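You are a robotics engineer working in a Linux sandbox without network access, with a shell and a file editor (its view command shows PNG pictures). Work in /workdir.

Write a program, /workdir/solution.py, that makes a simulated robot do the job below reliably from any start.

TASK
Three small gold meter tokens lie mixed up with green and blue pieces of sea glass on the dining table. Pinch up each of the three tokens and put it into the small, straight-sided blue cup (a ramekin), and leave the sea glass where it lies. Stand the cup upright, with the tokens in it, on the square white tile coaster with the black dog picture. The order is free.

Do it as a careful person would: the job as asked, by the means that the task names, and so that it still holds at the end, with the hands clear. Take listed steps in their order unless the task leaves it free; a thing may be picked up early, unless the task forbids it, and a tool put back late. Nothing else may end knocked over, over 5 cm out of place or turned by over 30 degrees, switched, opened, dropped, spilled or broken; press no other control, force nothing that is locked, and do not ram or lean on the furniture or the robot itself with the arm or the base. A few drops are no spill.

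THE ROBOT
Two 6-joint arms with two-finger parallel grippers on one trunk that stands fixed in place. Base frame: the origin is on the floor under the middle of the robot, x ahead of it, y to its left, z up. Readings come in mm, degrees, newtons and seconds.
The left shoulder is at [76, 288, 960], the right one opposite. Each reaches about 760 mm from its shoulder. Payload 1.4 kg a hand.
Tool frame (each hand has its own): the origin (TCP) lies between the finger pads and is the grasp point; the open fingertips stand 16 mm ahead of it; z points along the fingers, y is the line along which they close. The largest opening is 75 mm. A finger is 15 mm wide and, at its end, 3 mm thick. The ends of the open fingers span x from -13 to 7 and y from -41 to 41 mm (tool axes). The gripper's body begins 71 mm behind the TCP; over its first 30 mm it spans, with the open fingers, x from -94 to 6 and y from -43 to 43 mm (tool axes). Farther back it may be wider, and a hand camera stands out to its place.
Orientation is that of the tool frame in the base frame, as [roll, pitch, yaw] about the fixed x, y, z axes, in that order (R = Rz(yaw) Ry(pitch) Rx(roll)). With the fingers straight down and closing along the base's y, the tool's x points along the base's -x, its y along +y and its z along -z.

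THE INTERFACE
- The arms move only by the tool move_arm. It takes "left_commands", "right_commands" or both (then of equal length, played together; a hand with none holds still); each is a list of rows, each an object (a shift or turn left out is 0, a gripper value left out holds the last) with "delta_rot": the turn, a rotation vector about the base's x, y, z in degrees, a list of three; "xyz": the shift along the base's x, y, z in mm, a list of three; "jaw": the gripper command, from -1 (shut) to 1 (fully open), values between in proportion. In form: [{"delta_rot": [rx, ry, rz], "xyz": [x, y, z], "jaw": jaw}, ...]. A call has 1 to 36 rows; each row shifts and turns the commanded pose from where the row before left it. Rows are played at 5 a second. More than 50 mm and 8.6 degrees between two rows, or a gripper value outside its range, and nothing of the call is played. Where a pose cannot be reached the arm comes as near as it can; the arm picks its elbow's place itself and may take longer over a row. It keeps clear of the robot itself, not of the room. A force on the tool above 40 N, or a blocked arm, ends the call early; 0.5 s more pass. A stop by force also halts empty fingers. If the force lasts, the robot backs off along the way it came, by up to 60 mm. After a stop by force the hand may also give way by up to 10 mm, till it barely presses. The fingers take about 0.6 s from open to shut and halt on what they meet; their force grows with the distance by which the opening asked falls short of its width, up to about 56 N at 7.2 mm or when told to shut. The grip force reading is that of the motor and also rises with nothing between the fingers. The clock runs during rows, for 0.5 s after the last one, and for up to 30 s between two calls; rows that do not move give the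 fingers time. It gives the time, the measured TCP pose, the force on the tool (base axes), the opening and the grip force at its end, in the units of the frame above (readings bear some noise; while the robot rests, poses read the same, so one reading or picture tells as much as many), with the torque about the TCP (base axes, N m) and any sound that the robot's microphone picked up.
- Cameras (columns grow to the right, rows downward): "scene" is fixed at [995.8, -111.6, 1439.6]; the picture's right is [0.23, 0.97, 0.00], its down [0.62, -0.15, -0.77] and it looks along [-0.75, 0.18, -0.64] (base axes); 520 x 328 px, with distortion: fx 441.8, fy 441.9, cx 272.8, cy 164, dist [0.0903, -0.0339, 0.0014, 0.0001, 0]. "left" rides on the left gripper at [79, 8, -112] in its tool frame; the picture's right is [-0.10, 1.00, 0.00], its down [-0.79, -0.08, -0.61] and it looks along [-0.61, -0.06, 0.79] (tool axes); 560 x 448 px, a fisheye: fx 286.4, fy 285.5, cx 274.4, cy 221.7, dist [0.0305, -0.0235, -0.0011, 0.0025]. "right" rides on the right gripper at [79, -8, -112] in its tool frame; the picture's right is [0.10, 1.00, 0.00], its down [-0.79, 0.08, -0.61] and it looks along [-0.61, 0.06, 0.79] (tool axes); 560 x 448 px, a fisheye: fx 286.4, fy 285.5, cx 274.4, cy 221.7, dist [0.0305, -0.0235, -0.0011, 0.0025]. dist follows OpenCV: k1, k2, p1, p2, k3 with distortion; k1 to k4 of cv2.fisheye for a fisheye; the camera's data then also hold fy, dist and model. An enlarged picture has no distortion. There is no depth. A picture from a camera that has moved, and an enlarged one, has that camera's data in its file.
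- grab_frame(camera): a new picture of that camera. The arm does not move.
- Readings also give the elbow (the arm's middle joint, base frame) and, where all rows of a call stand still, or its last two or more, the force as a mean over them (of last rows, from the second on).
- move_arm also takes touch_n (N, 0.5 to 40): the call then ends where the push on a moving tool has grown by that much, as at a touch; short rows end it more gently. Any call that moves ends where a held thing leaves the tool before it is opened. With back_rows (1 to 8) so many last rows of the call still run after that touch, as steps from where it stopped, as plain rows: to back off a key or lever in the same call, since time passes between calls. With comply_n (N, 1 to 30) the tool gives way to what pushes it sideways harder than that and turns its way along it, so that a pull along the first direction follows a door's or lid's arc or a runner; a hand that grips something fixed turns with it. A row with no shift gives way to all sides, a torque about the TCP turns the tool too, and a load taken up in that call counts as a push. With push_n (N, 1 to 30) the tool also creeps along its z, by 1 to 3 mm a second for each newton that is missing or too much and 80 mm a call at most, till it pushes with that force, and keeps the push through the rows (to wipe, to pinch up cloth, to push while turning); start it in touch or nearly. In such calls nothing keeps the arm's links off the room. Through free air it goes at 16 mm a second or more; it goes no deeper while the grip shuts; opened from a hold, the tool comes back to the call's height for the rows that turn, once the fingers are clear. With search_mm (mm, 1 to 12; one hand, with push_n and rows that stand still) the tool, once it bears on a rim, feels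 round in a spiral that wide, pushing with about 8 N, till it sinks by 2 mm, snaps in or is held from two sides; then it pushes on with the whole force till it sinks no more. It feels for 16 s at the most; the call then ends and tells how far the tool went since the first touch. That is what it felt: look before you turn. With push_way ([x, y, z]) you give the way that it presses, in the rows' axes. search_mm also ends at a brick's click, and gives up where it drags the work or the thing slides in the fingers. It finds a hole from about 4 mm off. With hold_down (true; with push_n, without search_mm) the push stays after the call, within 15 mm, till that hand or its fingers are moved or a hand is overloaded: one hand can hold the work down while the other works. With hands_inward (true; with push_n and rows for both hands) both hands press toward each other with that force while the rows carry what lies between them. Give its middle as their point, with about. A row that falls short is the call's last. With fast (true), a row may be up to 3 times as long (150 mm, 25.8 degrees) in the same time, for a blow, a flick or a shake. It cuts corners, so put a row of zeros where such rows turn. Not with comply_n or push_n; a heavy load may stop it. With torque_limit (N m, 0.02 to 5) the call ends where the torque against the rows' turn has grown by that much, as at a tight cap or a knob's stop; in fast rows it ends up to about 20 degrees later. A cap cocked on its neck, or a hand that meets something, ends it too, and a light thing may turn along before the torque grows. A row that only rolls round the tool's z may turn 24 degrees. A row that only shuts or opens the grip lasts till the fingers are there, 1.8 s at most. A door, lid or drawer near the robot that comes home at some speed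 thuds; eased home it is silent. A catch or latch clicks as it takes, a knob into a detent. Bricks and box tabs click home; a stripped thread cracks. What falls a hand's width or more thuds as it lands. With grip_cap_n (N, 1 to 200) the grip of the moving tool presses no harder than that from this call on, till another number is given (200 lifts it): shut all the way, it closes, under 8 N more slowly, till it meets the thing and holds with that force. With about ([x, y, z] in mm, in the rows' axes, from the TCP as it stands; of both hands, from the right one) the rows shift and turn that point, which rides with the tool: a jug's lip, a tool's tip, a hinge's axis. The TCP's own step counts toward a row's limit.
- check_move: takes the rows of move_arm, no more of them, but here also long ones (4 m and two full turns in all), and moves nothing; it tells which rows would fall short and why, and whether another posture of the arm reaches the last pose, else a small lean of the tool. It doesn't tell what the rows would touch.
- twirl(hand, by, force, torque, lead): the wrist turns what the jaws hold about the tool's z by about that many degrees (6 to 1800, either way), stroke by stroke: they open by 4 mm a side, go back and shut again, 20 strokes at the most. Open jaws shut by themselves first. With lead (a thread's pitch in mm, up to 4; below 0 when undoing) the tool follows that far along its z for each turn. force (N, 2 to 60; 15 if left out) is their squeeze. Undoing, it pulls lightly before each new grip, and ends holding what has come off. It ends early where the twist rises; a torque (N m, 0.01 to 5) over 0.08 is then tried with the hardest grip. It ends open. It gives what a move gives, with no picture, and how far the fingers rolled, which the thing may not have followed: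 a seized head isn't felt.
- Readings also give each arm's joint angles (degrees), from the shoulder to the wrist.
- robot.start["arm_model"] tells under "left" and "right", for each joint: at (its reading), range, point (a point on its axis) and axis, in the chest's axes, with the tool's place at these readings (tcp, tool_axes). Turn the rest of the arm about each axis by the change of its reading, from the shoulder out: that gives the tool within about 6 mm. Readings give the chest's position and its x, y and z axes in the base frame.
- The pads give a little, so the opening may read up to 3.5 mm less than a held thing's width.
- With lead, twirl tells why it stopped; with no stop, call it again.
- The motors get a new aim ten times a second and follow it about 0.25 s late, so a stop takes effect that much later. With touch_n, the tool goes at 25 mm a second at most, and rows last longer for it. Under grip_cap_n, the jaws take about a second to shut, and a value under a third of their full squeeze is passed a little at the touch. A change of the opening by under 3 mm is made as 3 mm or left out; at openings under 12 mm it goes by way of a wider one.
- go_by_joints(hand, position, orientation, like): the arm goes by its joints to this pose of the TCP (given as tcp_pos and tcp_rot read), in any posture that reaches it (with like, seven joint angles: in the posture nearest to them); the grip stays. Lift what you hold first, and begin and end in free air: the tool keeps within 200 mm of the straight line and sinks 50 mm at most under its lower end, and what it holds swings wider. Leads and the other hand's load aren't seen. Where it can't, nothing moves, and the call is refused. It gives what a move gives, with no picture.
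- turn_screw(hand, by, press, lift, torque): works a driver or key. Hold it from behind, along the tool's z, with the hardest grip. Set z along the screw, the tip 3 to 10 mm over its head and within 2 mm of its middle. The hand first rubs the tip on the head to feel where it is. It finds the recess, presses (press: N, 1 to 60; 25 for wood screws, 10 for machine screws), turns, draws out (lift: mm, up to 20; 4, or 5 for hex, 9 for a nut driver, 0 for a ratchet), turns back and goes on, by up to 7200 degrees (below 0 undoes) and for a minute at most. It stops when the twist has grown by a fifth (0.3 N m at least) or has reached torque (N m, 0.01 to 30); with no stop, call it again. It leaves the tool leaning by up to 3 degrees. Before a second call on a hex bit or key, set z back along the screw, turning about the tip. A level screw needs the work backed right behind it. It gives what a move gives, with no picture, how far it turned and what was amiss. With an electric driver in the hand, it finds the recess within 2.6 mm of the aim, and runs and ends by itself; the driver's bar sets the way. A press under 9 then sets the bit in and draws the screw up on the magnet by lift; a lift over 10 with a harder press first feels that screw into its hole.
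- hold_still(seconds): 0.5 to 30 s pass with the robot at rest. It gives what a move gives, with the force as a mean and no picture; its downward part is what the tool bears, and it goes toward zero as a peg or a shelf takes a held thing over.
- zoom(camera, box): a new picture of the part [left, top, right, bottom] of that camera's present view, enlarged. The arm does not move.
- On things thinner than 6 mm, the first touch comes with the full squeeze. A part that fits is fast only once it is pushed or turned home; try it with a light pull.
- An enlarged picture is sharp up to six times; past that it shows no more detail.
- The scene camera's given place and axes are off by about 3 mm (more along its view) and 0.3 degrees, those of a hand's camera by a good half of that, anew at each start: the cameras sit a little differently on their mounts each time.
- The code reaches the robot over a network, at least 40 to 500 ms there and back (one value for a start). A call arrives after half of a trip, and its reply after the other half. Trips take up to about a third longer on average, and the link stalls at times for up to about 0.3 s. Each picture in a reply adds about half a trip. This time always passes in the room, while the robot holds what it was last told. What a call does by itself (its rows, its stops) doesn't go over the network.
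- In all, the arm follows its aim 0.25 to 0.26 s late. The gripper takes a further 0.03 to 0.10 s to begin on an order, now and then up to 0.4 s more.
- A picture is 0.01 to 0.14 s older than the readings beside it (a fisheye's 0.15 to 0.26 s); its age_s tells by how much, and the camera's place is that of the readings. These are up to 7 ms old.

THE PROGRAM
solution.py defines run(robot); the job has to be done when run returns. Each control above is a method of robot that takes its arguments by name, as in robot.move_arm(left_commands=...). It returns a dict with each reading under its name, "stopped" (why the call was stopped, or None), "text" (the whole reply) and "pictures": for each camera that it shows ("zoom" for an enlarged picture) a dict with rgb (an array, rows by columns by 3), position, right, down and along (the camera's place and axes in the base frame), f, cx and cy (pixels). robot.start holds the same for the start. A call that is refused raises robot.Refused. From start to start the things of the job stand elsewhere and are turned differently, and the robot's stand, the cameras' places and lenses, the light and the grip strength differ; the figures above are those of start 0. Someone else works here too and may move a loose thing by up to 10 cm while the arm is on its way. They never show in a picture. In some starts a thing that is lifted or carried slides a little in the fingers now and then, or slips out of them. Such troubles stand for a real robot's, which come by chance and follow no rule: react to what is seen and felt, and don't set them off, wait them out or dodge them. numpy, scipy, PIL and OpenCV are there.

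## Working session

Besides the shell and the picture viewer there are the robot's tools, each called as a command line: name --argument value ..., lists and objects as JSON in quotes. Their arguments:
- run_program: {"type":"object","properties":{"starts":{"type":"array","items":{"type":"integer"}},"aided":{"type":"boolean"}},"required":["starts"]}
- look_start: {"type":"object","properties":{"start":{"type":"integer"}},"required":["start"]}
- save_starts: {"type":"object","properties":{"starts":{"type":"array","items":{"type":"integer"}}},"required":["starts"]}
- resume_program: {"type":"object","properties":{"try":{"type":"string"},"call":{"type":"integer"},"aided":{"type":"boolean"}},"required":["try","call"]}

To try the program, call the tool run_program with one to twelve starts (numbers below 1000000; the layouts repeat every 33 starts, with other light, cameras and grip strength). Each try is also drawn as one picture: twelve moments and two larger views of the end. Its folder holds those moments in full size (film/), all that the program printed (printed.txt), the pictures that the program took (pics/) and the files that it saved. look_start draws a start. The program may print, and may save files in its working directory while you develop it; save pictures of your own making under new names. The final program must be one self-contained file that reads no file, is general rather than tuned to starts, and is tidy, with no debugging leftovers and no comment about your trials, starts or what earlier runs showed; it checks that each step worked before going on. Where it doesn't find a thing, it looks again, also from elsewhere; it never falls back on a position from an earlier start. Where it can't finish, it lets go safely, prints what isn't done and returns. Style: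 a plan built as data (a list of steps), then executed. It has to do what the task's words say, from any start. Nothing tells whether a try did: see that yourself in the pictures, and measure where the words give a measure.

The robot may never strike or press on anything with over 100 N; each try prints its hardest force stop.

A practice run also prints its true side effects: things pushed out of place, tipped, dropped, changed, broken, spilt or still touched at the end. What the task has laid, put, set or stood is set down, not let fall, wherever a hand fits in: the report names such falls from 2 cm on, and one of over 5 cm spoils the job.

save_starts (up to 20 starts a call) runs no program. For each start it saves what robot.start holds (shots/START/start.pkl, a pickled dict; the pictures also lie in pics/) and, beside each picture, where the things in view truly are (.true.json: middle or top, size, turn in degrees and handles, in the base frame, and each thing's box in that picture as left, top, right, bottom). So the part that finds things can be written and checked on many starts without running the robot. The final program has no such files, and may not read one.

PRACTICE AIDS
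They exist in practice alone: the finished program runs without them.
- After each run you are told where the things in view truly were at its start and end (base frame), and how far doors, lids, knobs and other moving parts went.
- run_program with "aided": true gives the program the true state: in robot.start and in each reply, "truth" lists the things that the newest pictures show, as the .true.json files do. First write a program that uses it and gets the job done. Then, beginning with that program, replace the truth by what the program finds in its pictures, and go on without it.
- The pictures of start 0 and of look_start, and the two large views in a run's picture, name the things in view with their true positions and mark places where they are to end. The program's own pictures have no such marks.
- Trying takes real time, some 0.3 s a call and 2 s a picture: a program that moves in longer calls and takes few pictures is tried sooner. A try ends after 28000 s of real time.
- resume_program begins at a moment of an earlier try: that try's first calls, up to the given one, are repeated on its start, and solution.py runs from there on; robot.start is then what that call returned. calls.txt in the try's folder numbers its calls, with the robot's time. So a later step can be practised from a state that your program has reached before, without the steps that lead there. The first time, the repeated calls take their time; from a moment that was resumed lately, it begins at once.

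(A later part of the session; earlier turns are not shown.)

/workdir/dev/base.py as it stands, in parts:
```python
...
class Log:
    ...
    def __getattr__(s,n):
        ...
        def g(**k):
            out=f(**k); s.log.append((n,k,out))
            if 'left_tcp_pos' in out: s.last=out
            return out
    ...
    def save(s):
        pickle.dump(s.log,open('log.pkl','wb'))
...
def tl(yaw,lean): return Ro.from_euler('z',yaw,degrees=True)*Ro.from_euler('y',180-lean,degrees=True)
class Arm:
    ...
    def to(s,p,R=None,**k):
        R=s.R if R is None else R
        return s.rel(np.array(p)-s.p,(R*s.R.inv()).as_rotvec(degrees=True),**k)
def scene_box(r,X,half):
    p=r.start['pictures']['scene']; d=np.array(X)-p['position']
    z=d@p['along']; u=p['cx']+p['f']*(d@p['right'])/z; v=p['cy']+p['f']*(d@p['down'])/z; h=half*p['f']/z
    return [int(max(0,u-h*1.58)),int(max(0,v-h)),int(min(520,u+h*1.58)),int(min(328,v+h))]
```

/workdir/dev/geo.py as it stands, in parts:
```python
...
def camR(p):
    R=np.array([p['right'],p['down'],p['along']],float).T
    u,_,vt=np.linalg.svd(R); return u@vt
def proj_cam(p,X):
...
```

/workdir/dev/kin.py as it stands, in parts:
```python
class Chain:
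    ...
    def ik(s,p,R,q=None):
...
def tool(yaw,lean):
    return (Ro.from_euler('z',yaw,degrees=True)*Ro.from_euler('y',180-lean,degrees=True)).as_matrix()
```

```bash
cd /workdir; head -27 runs/004_start9/printed.txt; ls runs/004_start9/pics | grep png | tr '\n' ' '; python3 - <<'E'
from PIL import Image
import glob
f=sorted(glob.glob('runs/004_start9/pics/*zoom.png'))[3:9]
W=Image.new('RGB',(1664,1570))
for i,x in enumerate(f):
    W.paste(Image.open(x).point(lambda v:int(255*(v/255)**0.6)).resize((832,523),Image.BICUBIC),(832*(i%2),523*(i//2)))
W.save('/tmp/v.png')
E
```

```text
1 r [ -59.1 -296.4   15.9] [-0.6  0.2 -0.1] None {} cmd [ 250. -420. 1000.] err [-0.3 -0.5 -2.4] [-0.2  0.1  0. ] F [-1.3, 1.4, -2.8] w 74.9 0.1 None []
2 l [-62.  305.8  16.1] [ 0.4 -0.1  0.2] None {} cmd [ 250.  420. 1000.] err [-0.6 -0.4 -2. ] [0.2 0.2 0.1] F [-3.8, -2.7, -3.7] w 74.9 0.1 None []
6 l [ 150. -220. -100.] [ -1.7  -9.9 -19.9] None {} cmd [400. 200. 900.] err [-2.2  0.   1.4] [-0.1  0.3  0.1] F [-6.7, 2.4, -1.7] w 74.9 0.1 None []
7 l [  0.   0. -40.] [ 1.7  9.9 19.9] 1 {} cmd [400. 200. 860.] err [-0.3 -1.8  1.7] [-0.4 -0.3 -0.5] F [-4.2, 0.2, -0.5] w 74.9 0.1 None []
10 l [0. 0. 0.] [ 0. -0.  0.] -0.3 {} cmd [400. 200. 860.] err [-0.6 -1.1  1.3] [-0.2  0.  -0.4] F [-5.3, 0.6, 0.1] w 26.2 0.1 None []
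13 l [0. 0. 0.] [-0. -0. 80.] -0.3 {} cmd [400. 200. 860.] err [-0.8 -1.5 -2.6] [ 0.1  0.9 -0.8] F [3.4, -1.1, -0.8] w 26.2 0.2 None []
16 l [0. 0. 0.] [   0.   -0. -170.] -0.3 {} cmd [400. 200. 860.] err [ 0.7  1.4 -2.4] [0.2 0.5 0.2] F [4.2, -1.6, 0.5] w 26.2 0.0 None []
19 l [0. 0. 0.] [-0.  0. -0.] -1 {} cmd [400. 200. 860.] err [-0.1  1.1 -2.9] [0.2 0.6 0.1] F [4.2, -0.9, -0.4] w 0.0 43.8 None []
22 l [0. 0. 0.] [  3.9  44.1 164.5] 1 {} cmd [400. 200. 860.] err [-1.  -0.2 -3.5] [ 0.4  0.4 -0.6] F [4.0, 1.0, -1.6] w 74.9 0.1 None []
25 l [ 20.  50. -10.] [ 20.9 -24.9 -78. ] 0 {} cmd [420. 250. 850.] err [-0.9 -0.9 -3.4] [-0.1  0.6  0.3] F [2.6, -0.3, -1.0] w 37.8 0.0 None []
26 l [0. 0. 0.] [0. 0. 0.] 1 {} cmd [420. 250. 850.] err [-0.9 -0.5 -3.5] [-0.1  0.6  0.2] F [1.3, -0.6, -1.1] w 74.9 0.1 None []
28 l [0. 0. 0.] [0. 0. 0.] 0.5 {} cmd [420. 250. 850.] err [-0.4 -0.3 -3.7] [-0.1  0.6  0.2] F [1.8, 0.6, -0.9] w 55.7 0.0 None []
30 l [0. 0. 0.] [0. 0. 0.] 0 {} cmd [420. 250. 850.] err [-0.4 -0.7 -3.6] [-0.1  0.6  0.2] F [0.3, 0.1, -1.4] w 37.8 0.1 None []
32 l [0. 0. 0.] [0. 0. 0.] -0.5 {} cmd [420. 250. 850.] err [-0.3 -0.4 -3.7] [-0.1  0.6  0.2] F [1.3, -0.8, -0.2] w 18.9 0.1 None []
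34 l [0. 0. 0.] [0. 0. 0.] -1 {} cmd [420. 250. 850.] err [-0.4 -0.7 -3.5] [-0.1  0.6  0.2] F [0.3, -0.1, -0.8] w 0.0 45.0 None []
36 l [0. 0. 0.] [0. 0. 0.] 0 {} cmd [420. 250. 850.] err [-0.3 -0.5 -3.6] [-0.1  0.6  0.2] F [1.4, -0.6, -1.2] w 38.1 0.1 None []
37 l [10.  0.  0.] [0. 0. 0.] None {} cmd [430. 250. 850.] err [ 0.7 -1.2  2.7] [-0.2 -0.5  0.3] F [-6.0, 1.1, 0.4] w 38.1 0.0 None []
39 l [10.  0.  0.] [0. 0. 0.] None {} cmd [440. 250. 850.] err [-0.5 -1.5  0.7] [-0.2 -0.2  0.3] F [-5.4, 0.9, 0.0] w 38.1 0.0 None []
41 l [-10.   0.   0.] [0. 0. 0.] None {} cmd [430. 250. 850.] err [ 0.3 -0.7 -5. ] [-0.1  0.8  0.3] F [9.2, -1.7, -0.8] w 38.1 0.1 None []
43 l [-10.   0.   0.] [0. 0. 0.] None {} cmd [420. 250. 850.] err [ 0.1  0.  -3.4] [-0.1  0.8  0.2] F [5.6, 0.0, 0.0] w 38.1 0.1 None []
45 l [ 0. 10.  0.] [0. 0. 0.] None {} cmd [420. 260. 850.] err [-0.8 -1.8 -4.1] [-0.1  0.9  0.2] F [2.6, -1.4, -1.0] w 38.1 0.0 None []
47 l [ 0. 10.  0.] [0. 0. 0.] None {} cmd [420. 270. 850.] err [-1.5 -1.8 -4.6] [-0.1  0.9  0.3] F [5.2, -0.8, -0.4] w 38.1 0.2 None []
49 l [  0. -10.   0.] [0. 0. 0.] None {} cmd [420. 260. 850.] err [-2.1  1.8 -4.8] [-0.1  0.9  0.3] F [4.8, 0.2, -0.8] w 38.1 0.1 None []
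51 l [  0. -10.   0.] [0. 0. 0.] None {} cmd [420. 250. 850.] err [-3.4  1.3 -4.6] [-0.   1.   0.1] F [-0.9, 0.1, -1.9] w 38.1 0.1 None []
53 l [ 0.  0. 10.] [0. 0. 0.] None {} cmd [420. 250. 860.] err [-3.1  1.1 -6.2] [-0.   1.1  0.1] F [-2.1, 1.1, -3.6] w 38.1 0.1 None []
55 l [ 0.  0. 10.] [0. 0. 0.] None {} cmd [420. 250. 870.] err [-2.3  0.7 -5.3] [-0.1  1.   0.1] F [5.6, 1.0, -2.7] w 38.1 0.1 None []
57 l [  0.   0. -10.] [0. 0. 0.] None {} cmd [420. 250. 860.] err [1.3 0.6 1.6] [-0.2  0.1  0.1] F [3.4, -0.4, 1.0] w 38.1 0.0 None []
000_left.png 000_right.png 000_scene.png 003_zoom.png 004_zoom.png 005_zoom.png 009_zoom.png 010_left.png 012_zoom.png 013_left.png 016_zoom.png 017_left.png 020_zoom.png 021_left.png 023_zoom.png 024_left.png 027_zoom.png 028_left.png 031_zoom.png 034_zoom.png 036_zoom.png 038_zoom.png 040_zoom.png 044_left.png 046_left.png 048_left.png 050_left.png 052_left.png 055_left.png 057_left.png 059_left.png 061_left.png 063_left.png 065_left.png 068_left.png 070_left.png 072_left.png 074_left.png 077_left.png 079_left.png 081_left.png 083_left.png 086_left.png 088_left.png 090_left.png 092_left.png 095_left.png 097_left.png 099_left.png 101_left.png 
```

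View /tmp/v.png

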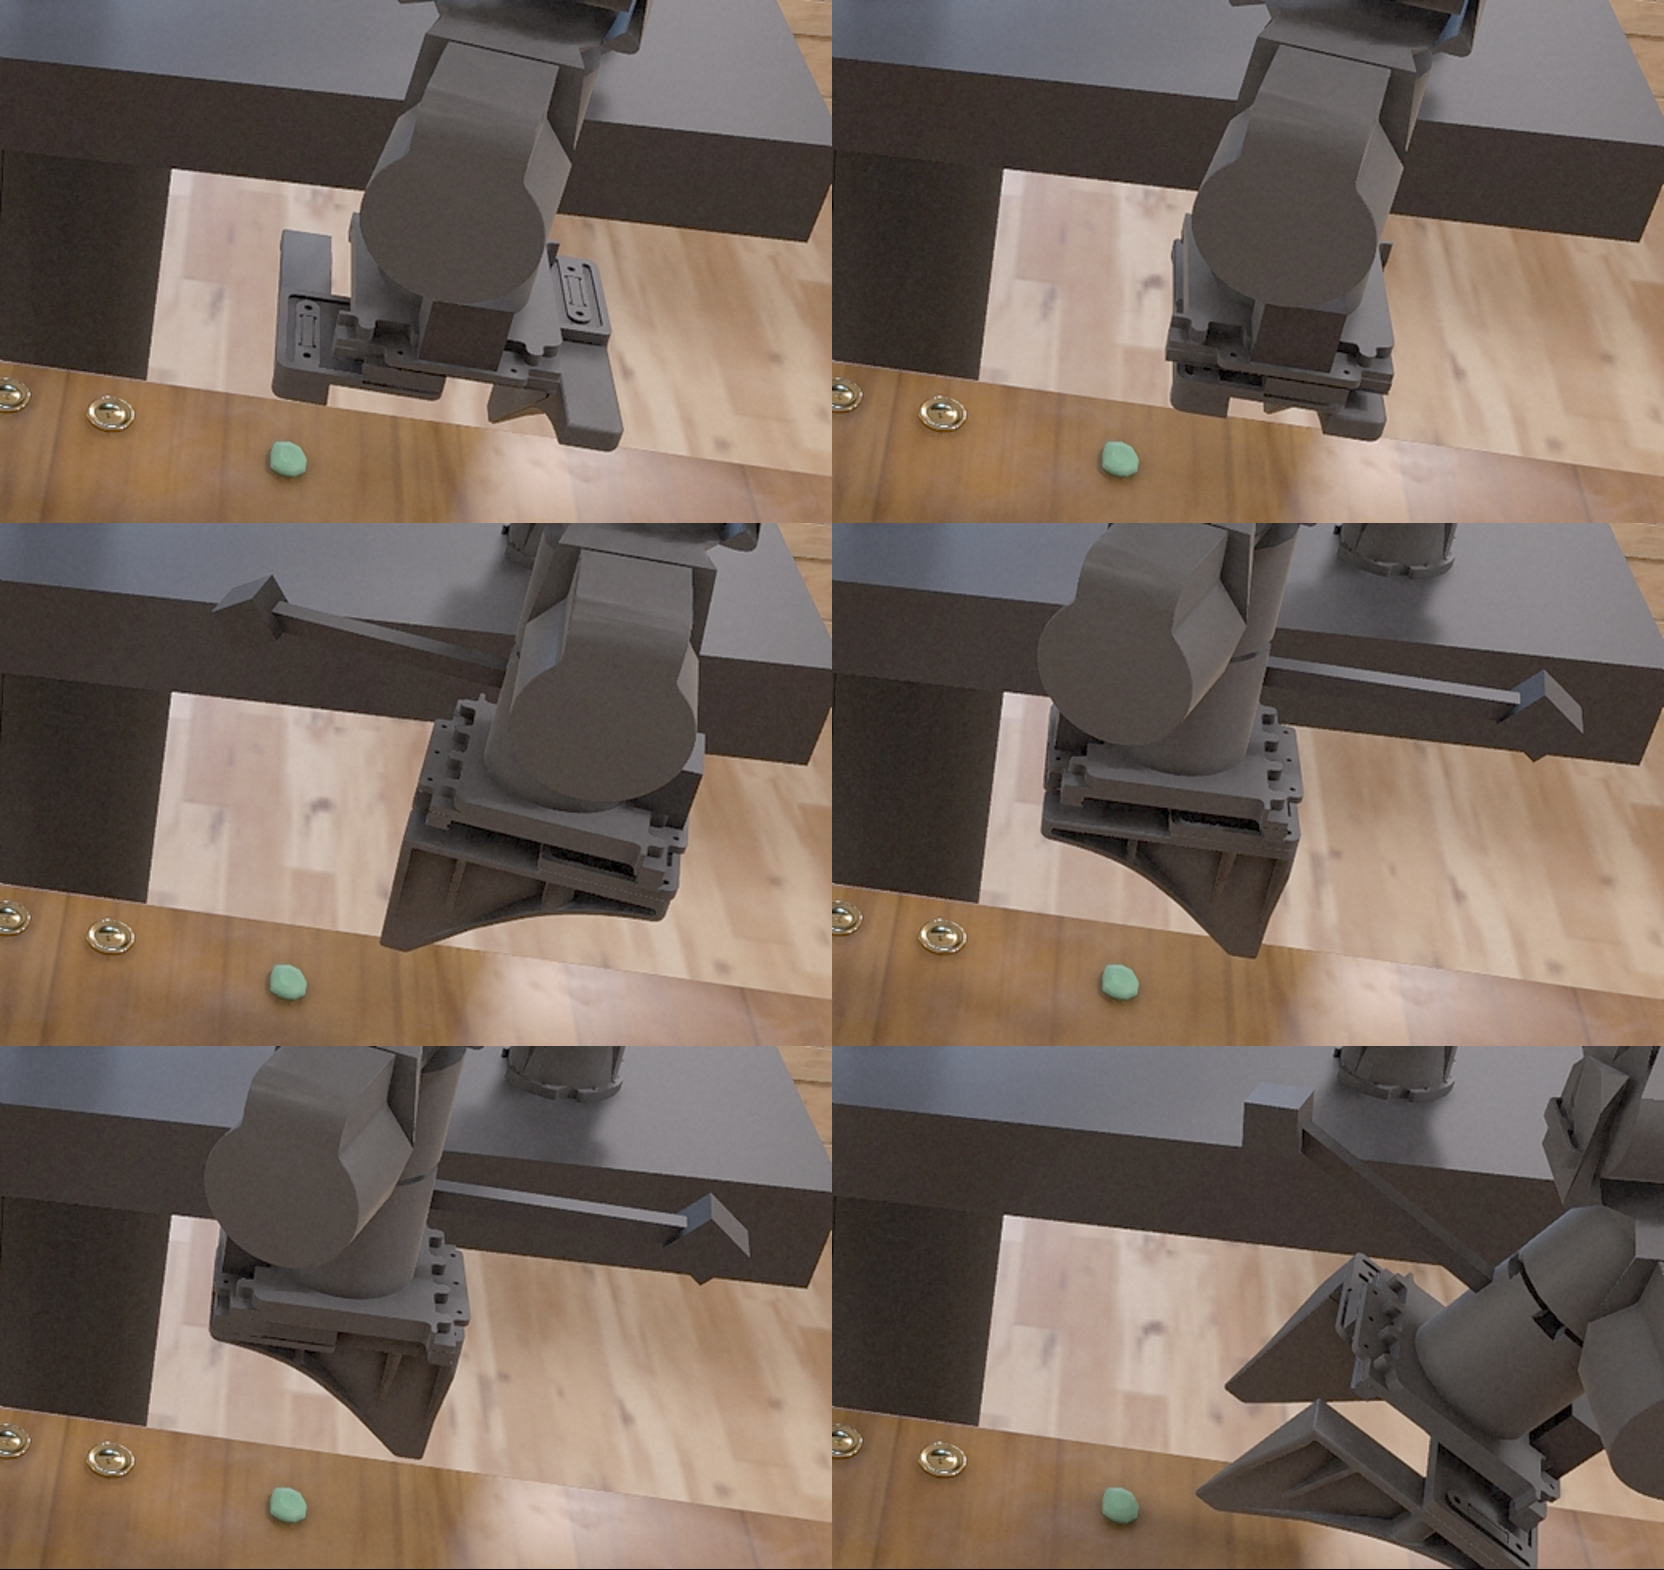

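```bash
cd /workdir; cat > dev/reg.py <<'E'
import numpy as np, cv2
from scipy.spatial.transform import Rotation as Ro
from scipy.optimize import minimize
from geo import *
TZ=750.
XS=np.arange(270,720,1.); YS=np.arange(-420,480,1.)
G=np.stack(list(np.meshgrid(XS,YS,indexing='ij'))+[np.full((len(XS),len(YS)),TZ)],-1)
def ortho(p,G,R=None,t=None):
    R=camR(p) if R is None else R; t=np.array(p['position']) if t is None else t
    X=(G-t)@R
    q=proj_cam(p,X).astype(np.float32); H,W=p['rgb'].shape[:2]
    ok=(q[...,0]>1)&(q[...,0]<W-2)&(q[...,1]>1)&(q[...,1]<H-2)&(X[...,2]>0.35*np.linalg.norm(X,axis=-1))
    return cv2.remap(p['rgb'].astype(np.float32),q[...,0],q[...,1],cv2.INTER_LINEAR),ok
def blur(a,s): return cv2.GaussianBlur(a.astype(np.float32),(0,0),s)
def grain(im,ok):
    sm=blur(im,1.2); r,g,b=sm[...,0],sm[...,1],sm[...,2]
    wood=ok&(r-b>0.25*r)&(r>1.1*g)&(r>25)
    m=cv2.erode(wood.astype(np.uint8),np.ones((7,7),np.uint8)).astype(np.float32)
    f=np.log(np.maximum(im[...,0]+im[...,1]-1.5*im[...,2],8))
    nb=lambda a,s: cv2.GaussianBlur(a*m,(0,0),sigmaX=s[0],sigmaY=s[1])/(cv2.GaussianBlur(m,(0,0),sigmaX=s[0],sigmaY=s[1])+1e-3)
    d=nb(f,(1.0,2.5))-nb(f,(7,7))
    d=d/np.sqrt(nb(d*d,(12,12))+0.005**2)
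    return np.clip(d,-2.5,2.5)*m,m
def mosaic(pics,G):
    S=0;Wt=0
    for p in pics:
        im,ok=ortho(p,G); w=np.minimum(cv2.distanceTransform(ok.astype(np.uint8),cv2.DIST_L2,3),15)*p['f']**4
        S=S+im*w[...,None]; Wt=Wt+w
    return (S/(Wt[...,None]+1e-9)).astype(np.float32),Wt>0
def register(p,ref,tcp,x0=None,rounds=((36,3,[3.]*3+[6.]*3),(10,1,[.7]*3+[2.]*3),(5,0,[.3]*3+[1.]*3)),verbose=False):
    F,M=ref; R0=camR(p); t0=np.array(p['position']); x=np.zeros(6) if x0 is None else np.array(x0,float)
    rng=np.random.default_rng(0); P=16
    def pose(x):
        D=Ro.from_rotvec(x[:3],degrees=True).as_matrix(); return D@R0, tcp+D@(t0-tcp)+x[3:]
    for rad,bl,sig in rounds:
        R,t=pose(x); im,ok=ortho(p,G,R,t)
        ok&=np.linalg.norm(G[...,:2]-t[:2],axis=-1)<2.2*(t[2]-TZ)
        f,m=grain(im,ok); Fp=np.pad(F,rad)
        C=[];X=[]
        for i in range(P,len(XS)-P,2*P):
            for j in range(P,len(YS)-P,P*2):
                if m[i-P:i+P,j-P:j+P].mean()>0.3 and M[i-P:i+P,j-P:j+P].mean()>0.1:
                    c=cv2.matchTemplate(Fp[i-P:i+P+2*rad,j-P:j+P+2*rad],f[i-P:i+P,j-P:j+P],cv2.TM_CCORR)/(4*P*P)
                    if bl: c=blur(cv2.dilate(c,np.ones((bl,bl),np.uint8)),bl*.5)
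                    C.append(c);X.append(G[i,j])
        C=np.array(C);X=np.array(X); n=len(C)
        v=(X-t)@R
        def land(x):
            R,t=pose(x); d=v@R.T; return (t+d*((X[:,2]-t[2])/d[:,2])[:,None])[:,:2]
        J=np.stack([(land(x+e*.1)-land(x-e*.1))/.2 for e in np.eye(6)],0)
        k=np.arange(n)
        def score(D):
            u=np.clip(np.tensordot(D,J,1)+rad,0,2*rad-1e-3); i=u.astype(int); a=u-i
            c=(C[k,i[...,0],i[...,1]]*(1-a[...,1])+C[k,i[...,0],i[...,1]+1]*a[...,1])*(1-a[...,0])+(C[k,i[...,0]+1,i[...,1]]*(1-a[...,1])+C[k,i[...,0]+1,i[...,1]+1]*a[...,1])*a[...,0]
            return c.sum(-1)-0.1*(((x+D)/np.array([4,4,4,8,8,8]))**2).sum(-1)
        mu=np.zeros(6); S=np.diag(np.square(sig))
        for it in range(14):
            D=rng.multivariate_normal(mu,S,6000 if it==0 and rad>20 else 800); s=score(D); e=D[np.argsort(-s)[:60]]
            mu=e.mean(0); S=0.8*np.cov(e.T)*1.3+0.2*S
        x=x+mu
        if verbose: print(rad,n,x,score(mu[None])[0]/n)
    return x,score(mu[None])[0]/n,n,pose(x)
E
cat > /tmp/c.py <<'E'
import sys,time; sys.path.insert(0,'/workdir/dev')
from reg import *
from PIL import Image
np.set_printoptions(precision=1,suppress=True,linewidth=200)
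log=pickle.load(open('runs/004_start9/log.pkl','rb'))
im,ok=mosaic([log[i][2]['pictures']['zoom'] for i in (3,4,5)],G)
ok&=G[...,0]>308
ref=grain(im,ok)
v=lambda f: np.repeat(np.clip(128+f*50,0,255)[...,None],3,2)
last=None;out=[np.hstack([im,v(ref[0])])]
for i,(n,k,o) in enumerate(log):
    if 'left_tcp_pos' in o: last=o
    if 'left' in o['pictures']:
        p=o['pictures']['left']; t0=time.time()
        x,s,nn,(R,t)=register(p,ref,np.array(last['left_tcp_pos']))
        print(i,last['left_tcp_pos'],last['left_tcp_rot'],x,round(s,2),nn,round(time.time()-t0,1))
        if i in (9,64):
            a,b=ortho(p,G,R,t); out.append(np.hstack([a,v(grain(a,b)[0])]))
Image.fromarray(np.vstack(out).astype(np.uint8)).save('/tmp/v.png')
E
python3 /tmp/c.py
```

```text
0 [312.0, 114.2, 983.9] [-179.6, -0.1, 179.8] [-0.8 -0.8 -0.5  1.3  0.5  2.4] 0.49 171 0.6
9 [399.7, 198.2, 861.7] [-179.6, 0.3, 179.5] [-0.7 -1.  -0.9  1.6  1.   1.6] 0.5 125 0.4
12 [399.4, 198.9, 861.3] [-179.8, 0.0, 179.6] [-0.6 -1.1 -0.8  1.1  1.2  1.9] 0.54 121 0.4
15 [399.2, 198.5, 857.4] [179.1, -0.1, -100.8] [-0.2 -1.2 -0.8  1.1 -1.7  2.4] 0.49 71 0.3
18 [400.7, 201.4, 857.6] [-179.5, -0.2, 90.2] [-0.8 -1.1 -0.6  3.6  3.1  2. ] 0.47 85 0.4
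21 [399.9, 201.1, 857.1] [-179.4, -0.2, 90.1] [-1.  -1.1 -0.4  3.9  3.6  1.6] 0.49 92 0.4
24 [399.0, 199.8, 856.5] [179.5, -29.7, -100.4] [-0.3 -1.5 -0.8  2.   1.6  3.2] 0.55 89 0.4
38 [430.7, 248.8, 852.7] [-179.8, 0.5, -179.7] [-0.6 -1.  -0.7  2.4  2.4  1.7] 0.54 113 0.4
40 [439.5, 248.5, 850.7] [-179.8, 0.2, -179.7] [-0.6 -1.1 -0.8  1.1  1.8  1.5] 0.55 111 0.4
42 [430.3, 249.3, 845.0] [-179.9, -0.8, -179.7] [-0.6 -0.8 -0.7  2.1  2.   0.8] 0.53 111 0.4
44 [420.1, 250.0, 846.6] [-179.9, -0.8, -179.8] [-0.7 -0.8 -0.7  2.1  2.7  1. ] 0.52 113 0.4
46 [419.2, 258.2, 845.9] [-179.9, -0.9, -179.8] [-0.6 -1.  -0.8  1.8  1.6  1.2] 0.52 111 0.4
48 [418.5, 268.2, 845.4] [-179.9, -0.9, -179.7] [-0.6 -1.  -0.7  2.   1.7  1.2] 0.52 110 0.4
50 [417.9, 261.8, 845.2] [-179.9, -0.9, -179.7] [-0.5 -1.1 -0.5  1.5  3.5  1.4] 0.51 112 0.4
52 [416.6, 251.3, 845.4] [180.0, -1.0, -179.9] [-0.6 -1.  -0.6  2.2  3.1  1. ] 0.52 112 0.4
54 [416.9, 251.1, 853.8] [180.0, -1.1, -179.9] [-0.6 -1.  -0.6  3.   3.6  0.6] 0.52 115 0.4
56 [417.7, 250.7, 864.7] [-179.9, -1.0, -179.9] [-0.7 -0.9 -0.6  2.2  3.6  0.7] 0.52 120 0.4
58 [421.3, 250.6, 861.6] [-179.8, -0.1, -179.9] [-0.6 -1.  -0.6  1.5  3.1  1.4] 0.53 117 0.4
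60 [422.0, 250.4, 854.3] [-179.8, 0.5, -179.8] [-0.6 -1.  -0.6  3.3  3.1  2.9] 0.53 114 0.4
62 [422.4, 249.7, 805.6] [-179.8, 0.5, -179.8] [-0.6 -1.  -0.6  1.4  3.2  1.8] 0.51 89 0.4
64 [422.6, 249.5, 790.7] [-179.8, 0.5, -179.8] [-0.6 -1.1 -0.4  1.5  3.2  1.6] 0.49 82 0.4
66 [422.4, 249.3, 787.5] [-179.8, 0.4, -179.8] [-0.6 -1.2 -0.4  1.5  3.   1.7] 0.48 81 0.4
68 [422.4, 249.4, 784.3] [-179.8, 0.4, -179.9] [-0.6 -1.2 -0.4  1.4  3.1  1.6] 0.47 80 0.3
70 [422.1, 249.5, 781.6] [-179.8, 0.5, -179.8] [-0.6 -1.2 -0.4  1.4  3.   1.5] 0.49 76 0.3
72 [422.4, 249.5, 778.6] [-179.8, 0.5, -179.8] [-0.5 -1.1 -0.6  1.4  2.7  1.7] 0.49 71 0.3
74 [422.2, 249.9, 774.7] [-179.8, 0.3, -179.8] [-0.5 -1.1 -0.6  2.5  2.5  2. ] 0.47 71 0.3
76 [422.6, 249.3, 772.0] [-179.8, 0.5, -179.8] [-0.6 -1.2 -0.4  1.5  2.9  1.7] 0.47 69 0.3
78 [422.4, 249.4, 769.4] [-179.8, 0.4, -179.8] [-0.6 -1.3 -0.4  1.6  3.2  1.5] 0.47 67 0.3
80 [422.6, 249.3, 766.3] [-179.8, 0.4, -179.8] [-0.5 -1.4 -0.3  1.5  3.   2. ] 0.43 69 0.3
82 [422.7, 249.4, 765.9] [-179.8, 0.5, -179.8] [-0.5 -1.3 -0.3  1.6  3.   2. ] 0.47 66 0.3
84 [422.7, 249.5, 765.8] [-179.8, 0.5, -179.8] [-0.5 -1.4 -0.3  1.5  2.8  2.1] 0.46 67 0.3
86 [422.7, 249.3, 765.6] [-179.8, 0.5, -179.8] [-0.5 -1.3 -0.3  1.6  3.2  2.3] 0.46 66 0.3
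88 [422.7, 249.3, 765.5] [-179.8, 0.5, -179.8] [-0.5 -1.3 -0.5  1.7  3.1  2.4] 0.46 66 0.3
90 [415.3, 250.1, 794.4] [-180.0, -1.1, -179.9] [-0.5 -0.8 -0.7  1.8  3.2  0.7] 0.48 85 0.3
```

View /tmp/v.png

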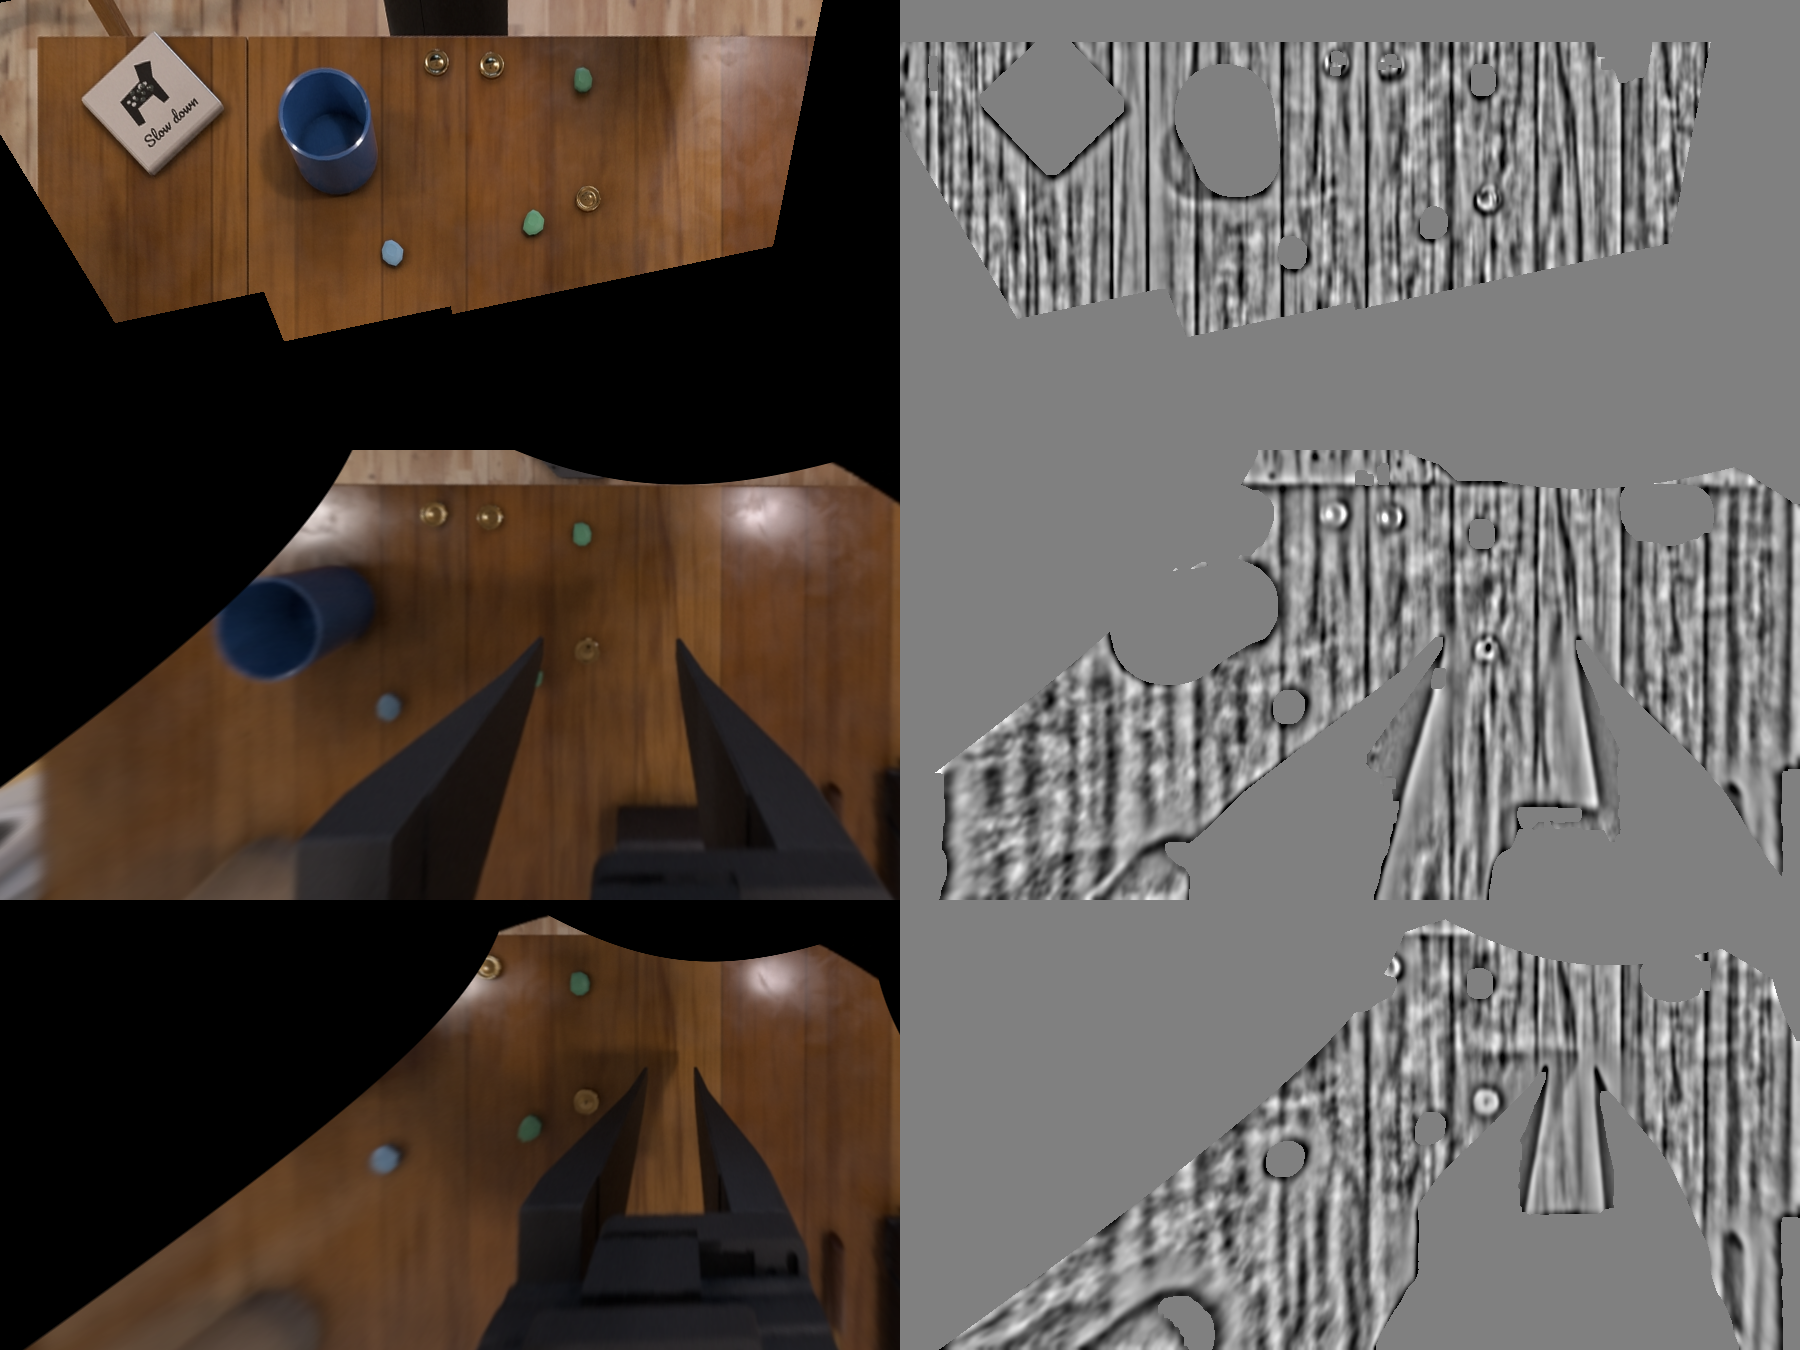

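```bash
cd /workdir; cat > /tmp/c.py <<'E'
import sys,time; sys.path.insert(0,'/workdir/dev')
from reg import *
from PIL import Image
np.set_printoptions(precision=1,suppress=True,linewidth=200)
for i in range(33):
    s=pickle.load(open(f'shots/{i}/start.pkl','rb'))
    th=json.load(open(f'shots/{i}/pics/000_scene.true.json'))['things']
    edge=min(t['centre'][0] for t in th if t['name']=='sea glass')-46
    im,ok=ortho(s['pictures']['scene'],G); ok&=G[...,0]>edge+5
    ref=grain(im,ok); o=[]
    for c in('left','right'):
        x,sc,n,_=register(s['pictures'][c],ref,np.array(s[c+'_tcp_pos'])); o+=[x,round(sc,2),n]
    print(i,*o)
E
python3 /tmp/c.py
cat > /tmp/d.py <<'E'
import sys,time; sys.path.insert(0,'/workdir/dev')
from reg import *
from PIL import Image
log=pickle.load(open('runs/004_start9/log.pkl','rb'))
out=[]
def err(x,pos,rpy):
    return np.array(pos)+x[3:], Ro.from_rotvec(x[:3],degrees=True)*Ro.from_euler('xyz',rpy,degrees=True)
def view(p,t,R,mode,c):
    a=np.arange(-120,120,.33); b=np.arange(-140,30,.33)
    A,B=np.meshgrid(a,b)
    X=np.stack([A,A*0+c,B],-1) if mode=='y' else np.stack([A*0+c,A,B],-1)
    im,_=ortho(p,X@R.as_matrix().T+t); im=(255*(im/255)**.6).astype(np.uint8)
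    for v in range(-120,121,20):
        u=int((v+120)/.33); im[:,min(u,im.shape[1]-1)]=(0,160,255); cv2.putText(im,str(v),(u+2,12),0,.35,(255,255,0))
    for v in list(range(-120,21,20))+[16]:
        u=int((v+140)/.33); im[u]=(0,160,255); cv2.putText(im,str(v),(2,u-2),0,.35,(255,255,0))
    return im
for i,x,c in ((13,[-0.2,-1.2,-0.8,1.1,-1.7,2.4],-16),(16,[-0.8,-1.1,-0.6,3.6,3.1,2],16)):
    o=log[i][2]; t,R=err(np.array(x),o['left_tcp_pos'],o['left_tcp_rot'])
    out.append(view(log[i+1][2]['pictures']['zoom'],t,R,'y',c))
for i in (9,12):
    o=log[i-2][2]; R=Ro.from_euler('xyz',o['left_tcp_rot'],degrees=True)
    out.append(view(log[i][2]['pictures']['left'],np.array(o['left_tcp_pos']),R,'x',6))
Image.fromarray(np.vstack([np.hstack(out[:2]),np.hstack(out[2:])])).save('/tmp/v.png')
E
python3 /tmp/d.py
```

```text
0 [-2.7 -0.6  1.5  1.1 -6.4  8.1] 0.36 195 [ 3.1  0.8 -1.8 -2.1  1.1  2.5] 0.45 193
1 [ 1.  -1.7  2.8 -6.4  4.4  3.4] 0.43 258 [-0.9 -2.7 -2.2 -3.8  1.8 -5.6] 0.27 157
2 [ -2.   -2.3  -0.7  -3.6 -10.9  -4.8] 0.48 178 [ 0.6 -0.7  2.2  4.1 -0.7 -2.5] 0.47 189
3 [ 2.2  0.6 -1.4 14.7  6.  -2.6] 0.43 245 [-1.5 -1.7  3.  13.8 -0.3 -4.8] 0.42 231
4 [-1.6  0.8  2.2 -6.1 -6.1  1.9] 0.52 194 [-1.1 -0.4  3.2 -9.6 -5.1  0.6] 0.53 189
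5 [ 3.3  2.2 -1.4  5.7 10.7  4.7] 0.36 158 [-0.3  0.3 -0.5  5.2 -2.8  2. ] 0.42 175
6 [ 2.9  0.2  1.7 -2.7  9.4  0.9] 0.28 181 [-0.9 -1.2  3.2 -2.8  2.7 -1.5] 0.38 196
7 [-1.1  1.8 -1.5  1.8  0.8  7.9] 0.31 150 [ 0.3  1.3  3.3 -4.4 -0.5 -5. ] 0.2 139
8 [-1.1 -0.3 -0.3 -0.6 -1.1  4.9] 0.33 188 [ 1.   0.6  0.9 -2.1  1.9  3. ] 0.39 191
9 [-0.8 -0.8 -0.6  1.3  0.2  2.5] 0.5 189 [-1.4  3.  -1.2  6.8 -4.5 -2.6] 0.51 171
10 [ 1.6  0.9  0.7 -7.3  6.4  1.5] 0.39 160 [  0.8   0.6   1.  -13.3  -2.2   3.4] 0.45 151
11 [ 0.6  0.3 -3.7 -2.8  6.6  4.5] 0.37 166 [-1.9  0.   2.1 -3.3 -1.9  2.4] 0.42 149
12 [  0.2   1.7   0.5   3.5 -10.    6.8] 0.07 182 [ -1.    4.1   2.7  -0.5 -11.5   0.8] 0.45 178
13 [-1.6  0.5  1.5 -2.8  8.3 -0.3] 0.07 87 [ 0.3  1.5  1.   2.8  3.5 -5.2] 0.41 149
14 [-0.2 -1.6 -0.7  6.2  1.9 -1.1] 0.41 188 [-2.7  1.3  2.   6.1 -3.6 -2.8] 0.45 184
15 [ 2.   0.5 -2.5 -3.6  1.5  1.1] 0.41 156 [ -1.8   3.1   1.1  -2.9 -13.8  -0.1] 0.35 112
16 [ 0.8  0.3  0.1  3.9 11.4  2.2] 0.28 136 [-0.6 -0.5  4.9  1.2  1.9 -2.7] 0.51 151
17 [-1.2  0.3  1.4  0.3 -3.9  2.2] 0.39 171 [ 0.6  2.4 -4.3  1.1 -6.8  2. ] 0.39 136
18 [ 2.   0.4 -0.9  2.   7.8 -4.2] 0.47 162 [ 1.   0.8 -1.  -4.2  4.8  0.3] 0.51 165
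19 [ 2.3  0.9 -1.5  1.  10.9  5.2] 0.39 184 [ 0.3  0.6  0.7 -4.7  3.9  2.5] 0.43 170
20 [ 0.7  1.2  3.  19.1  8.1 -0.1] 0.39 213 [-1.2  1.  -0.3 21.2  6.  -5. ] 0.33 217
21 [ 4.4  0.  -2.2 13.2  8.7  0.9] 0.32 147 [-1.7 -2.  -2.8 -0.4  1.2  3.6] 0.42 159
22 [-1.1  2.3 -2.9 -1.  10.1  1.1] 0.4 203 [ 0.8  3.6 -3.7 -3.3  3.6  4. ] 0.47 232
23 [ -0.5  -2.6  -2.1 -14.9  -7.2   2.3] 0.28 210 [ -2.9   2.8  -0.4 -11.2  -8.9   5.4] 0.32 210
24 [ 0.3 -2.   0.5  5.3 -0.9 -0.7] 0.32 234 [-0.4 -2.5  0.  -2.3  5.5 -3.3] 0.39 251
25 [-0.6 -1.3  5.4 -0.3 -1.9  3.1] 0.48 154 [ 2.4 -0.5 -2.  -6.4 -0.9  1.1] 0.47 156
26 [-1.9 -0.1 -1.6  2.4  1.8 -0.2] 0.41 163 [ 1.4 -1.8 -2.8 -0.7  2.4  0.4] 0.51 204
27 [-1.3  1.4 -0.7  6.9  0.7 -0.1] 0.3 141 [ 1.   1.8  1.3 -2.3 -3.3 -1.9] 0.43 188
28 [-3.5 -0.1 -0.3 -4.4 -1.3  1. ] 0.45 213 [-1.8  3.  -2.7 -9.1 -3.   1.7] 0.43 204
29 [ 2.4 -0.6 -1.3 -0.9  4.4  3.4] 0.48 180 [-2.1  0.1  1.5 -1.3  1.  -1.7] 0.51 148
30 [ 2.3  1.8  0.2 -3.3  4.9  5.1] 0.4 132 [-0.2  0.2  0.4 -0.6 -5.  -2.9] 0.46 127
31 [ 3.5 -1.2 -4.   1.4  4.6  0.8] 0.5 156 [ 0.5  3.9 -3.  -2.9 -2.8 -3.4] 0.48 155
32 [-0.7 -2.  -2.   1.9 -6.5  0.3] 0.37 161 [ 0.3  2.3 -2.5  2.9  3.8 -0.4] 0.41 172
```

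View /tmp/v.png

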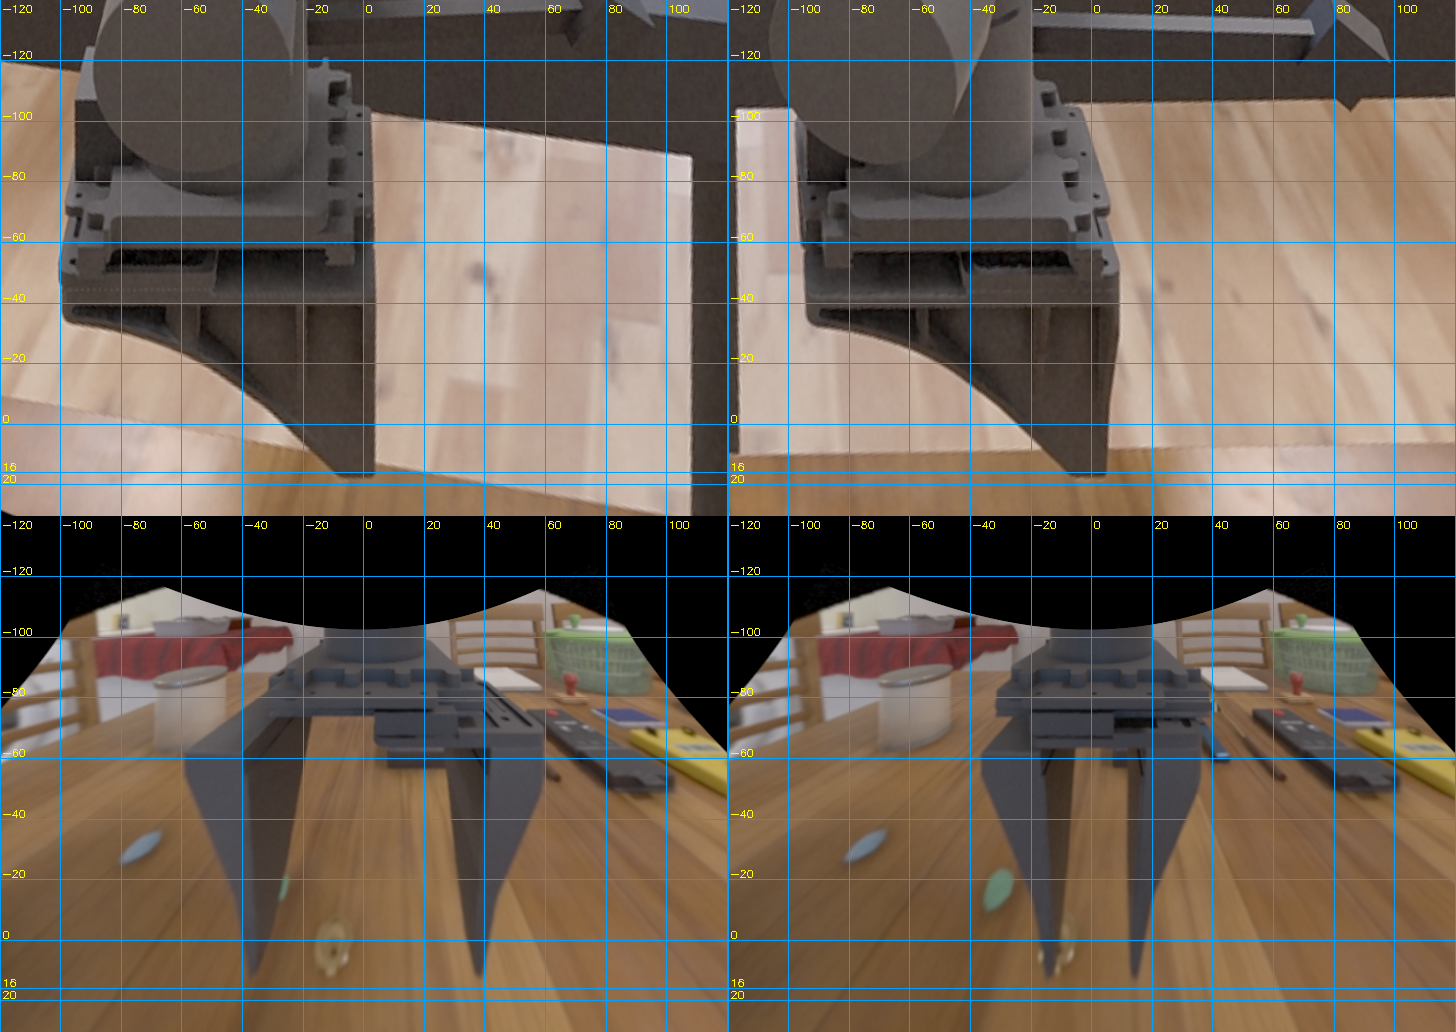

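```bash
cd /workdir; cat > dev/exp3.py <<'E'
def pinproj(p,X):
    d=np.array(X,float)-p['position']; z=d@p['along']
    return np.stack([p['cx']+p['f']*(d@p['right'])/z,p['cy']+p['f']*(d@p['down'])/z],-1)
def run(robot):
    r=Log(robot)
    try: go(r)
    finally: r.save()
def go(r):
    A={'left':Arm(r,'left'),'right':Arm(r,'right')}; K={h:Chain(r.start,h) for h in A}
    park={'left':[230,400,1000],'right':[230,-400,1000]}
    for h in A: A[h].to(park[h],tl(0,10))
    sc=r.start['pictures']['scene']
    for y0 in (-420,-220,-20,180):
        q=pinproj(sc,[[x,y,750] for x in (290,660) for y in (y0,y0+200)])
        lo=np.clip(q.min(0),0,[520,328]); hi=np.clip(q.max(0),0,[520,328])
        if (hi-lo).min()>10: r.zoom(camera='scene',box=[int(v) for v in (*lo,*hi)])
    r.grab_frame(camera='scene')
    T={}
    for n,k,o in r.log:
        for t in o.get('truth',[]):
            if t['name'] in('meter token','ramekin','tile coaster'): T[tuple(t['centre'])]=t['name']
    rng=np.random.default_rng(int(abs(sc['position'][0])*10))
    for h in A:
        base=K[h].pt[0]
        for c,name in T.items():
            if (c[1]>10)!=(h=='left'): continue
            az=np.degrees(np.arctan2(c[1]-base[1],c[0]-base[0]))
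            for lean in range(int(rng.choice([5,15,20])),45,5):
                yaw=az+rng.uniform(-25,25)
                p=np.array([c[0],c[1],850.])
                if K[h].ik(p,tool(yaw,lean))[1]>3: break
            else: continue
            A[h].to([*((A[h].p[:2]+p[:2])/2),900],tl(yaw,lean),jaw=0)
            A[h].to(p,tl(yaw,lean),still=2)
            r.grab_frame(camera=h)
            if name=='meter token':
                A[h].to(p-[0,0,25],still=2)
                o=r.grab_frame(camera=h)
                r.zoom(camera=h,box=[175,70,375,270])
                A[h].to(p+[0,0,15])
        A[h].to(park[h],tl(0,10))
E
cat dev/base.py dev/kin.py dev/exp3.py > solution.py
```

```text
(no output)
```

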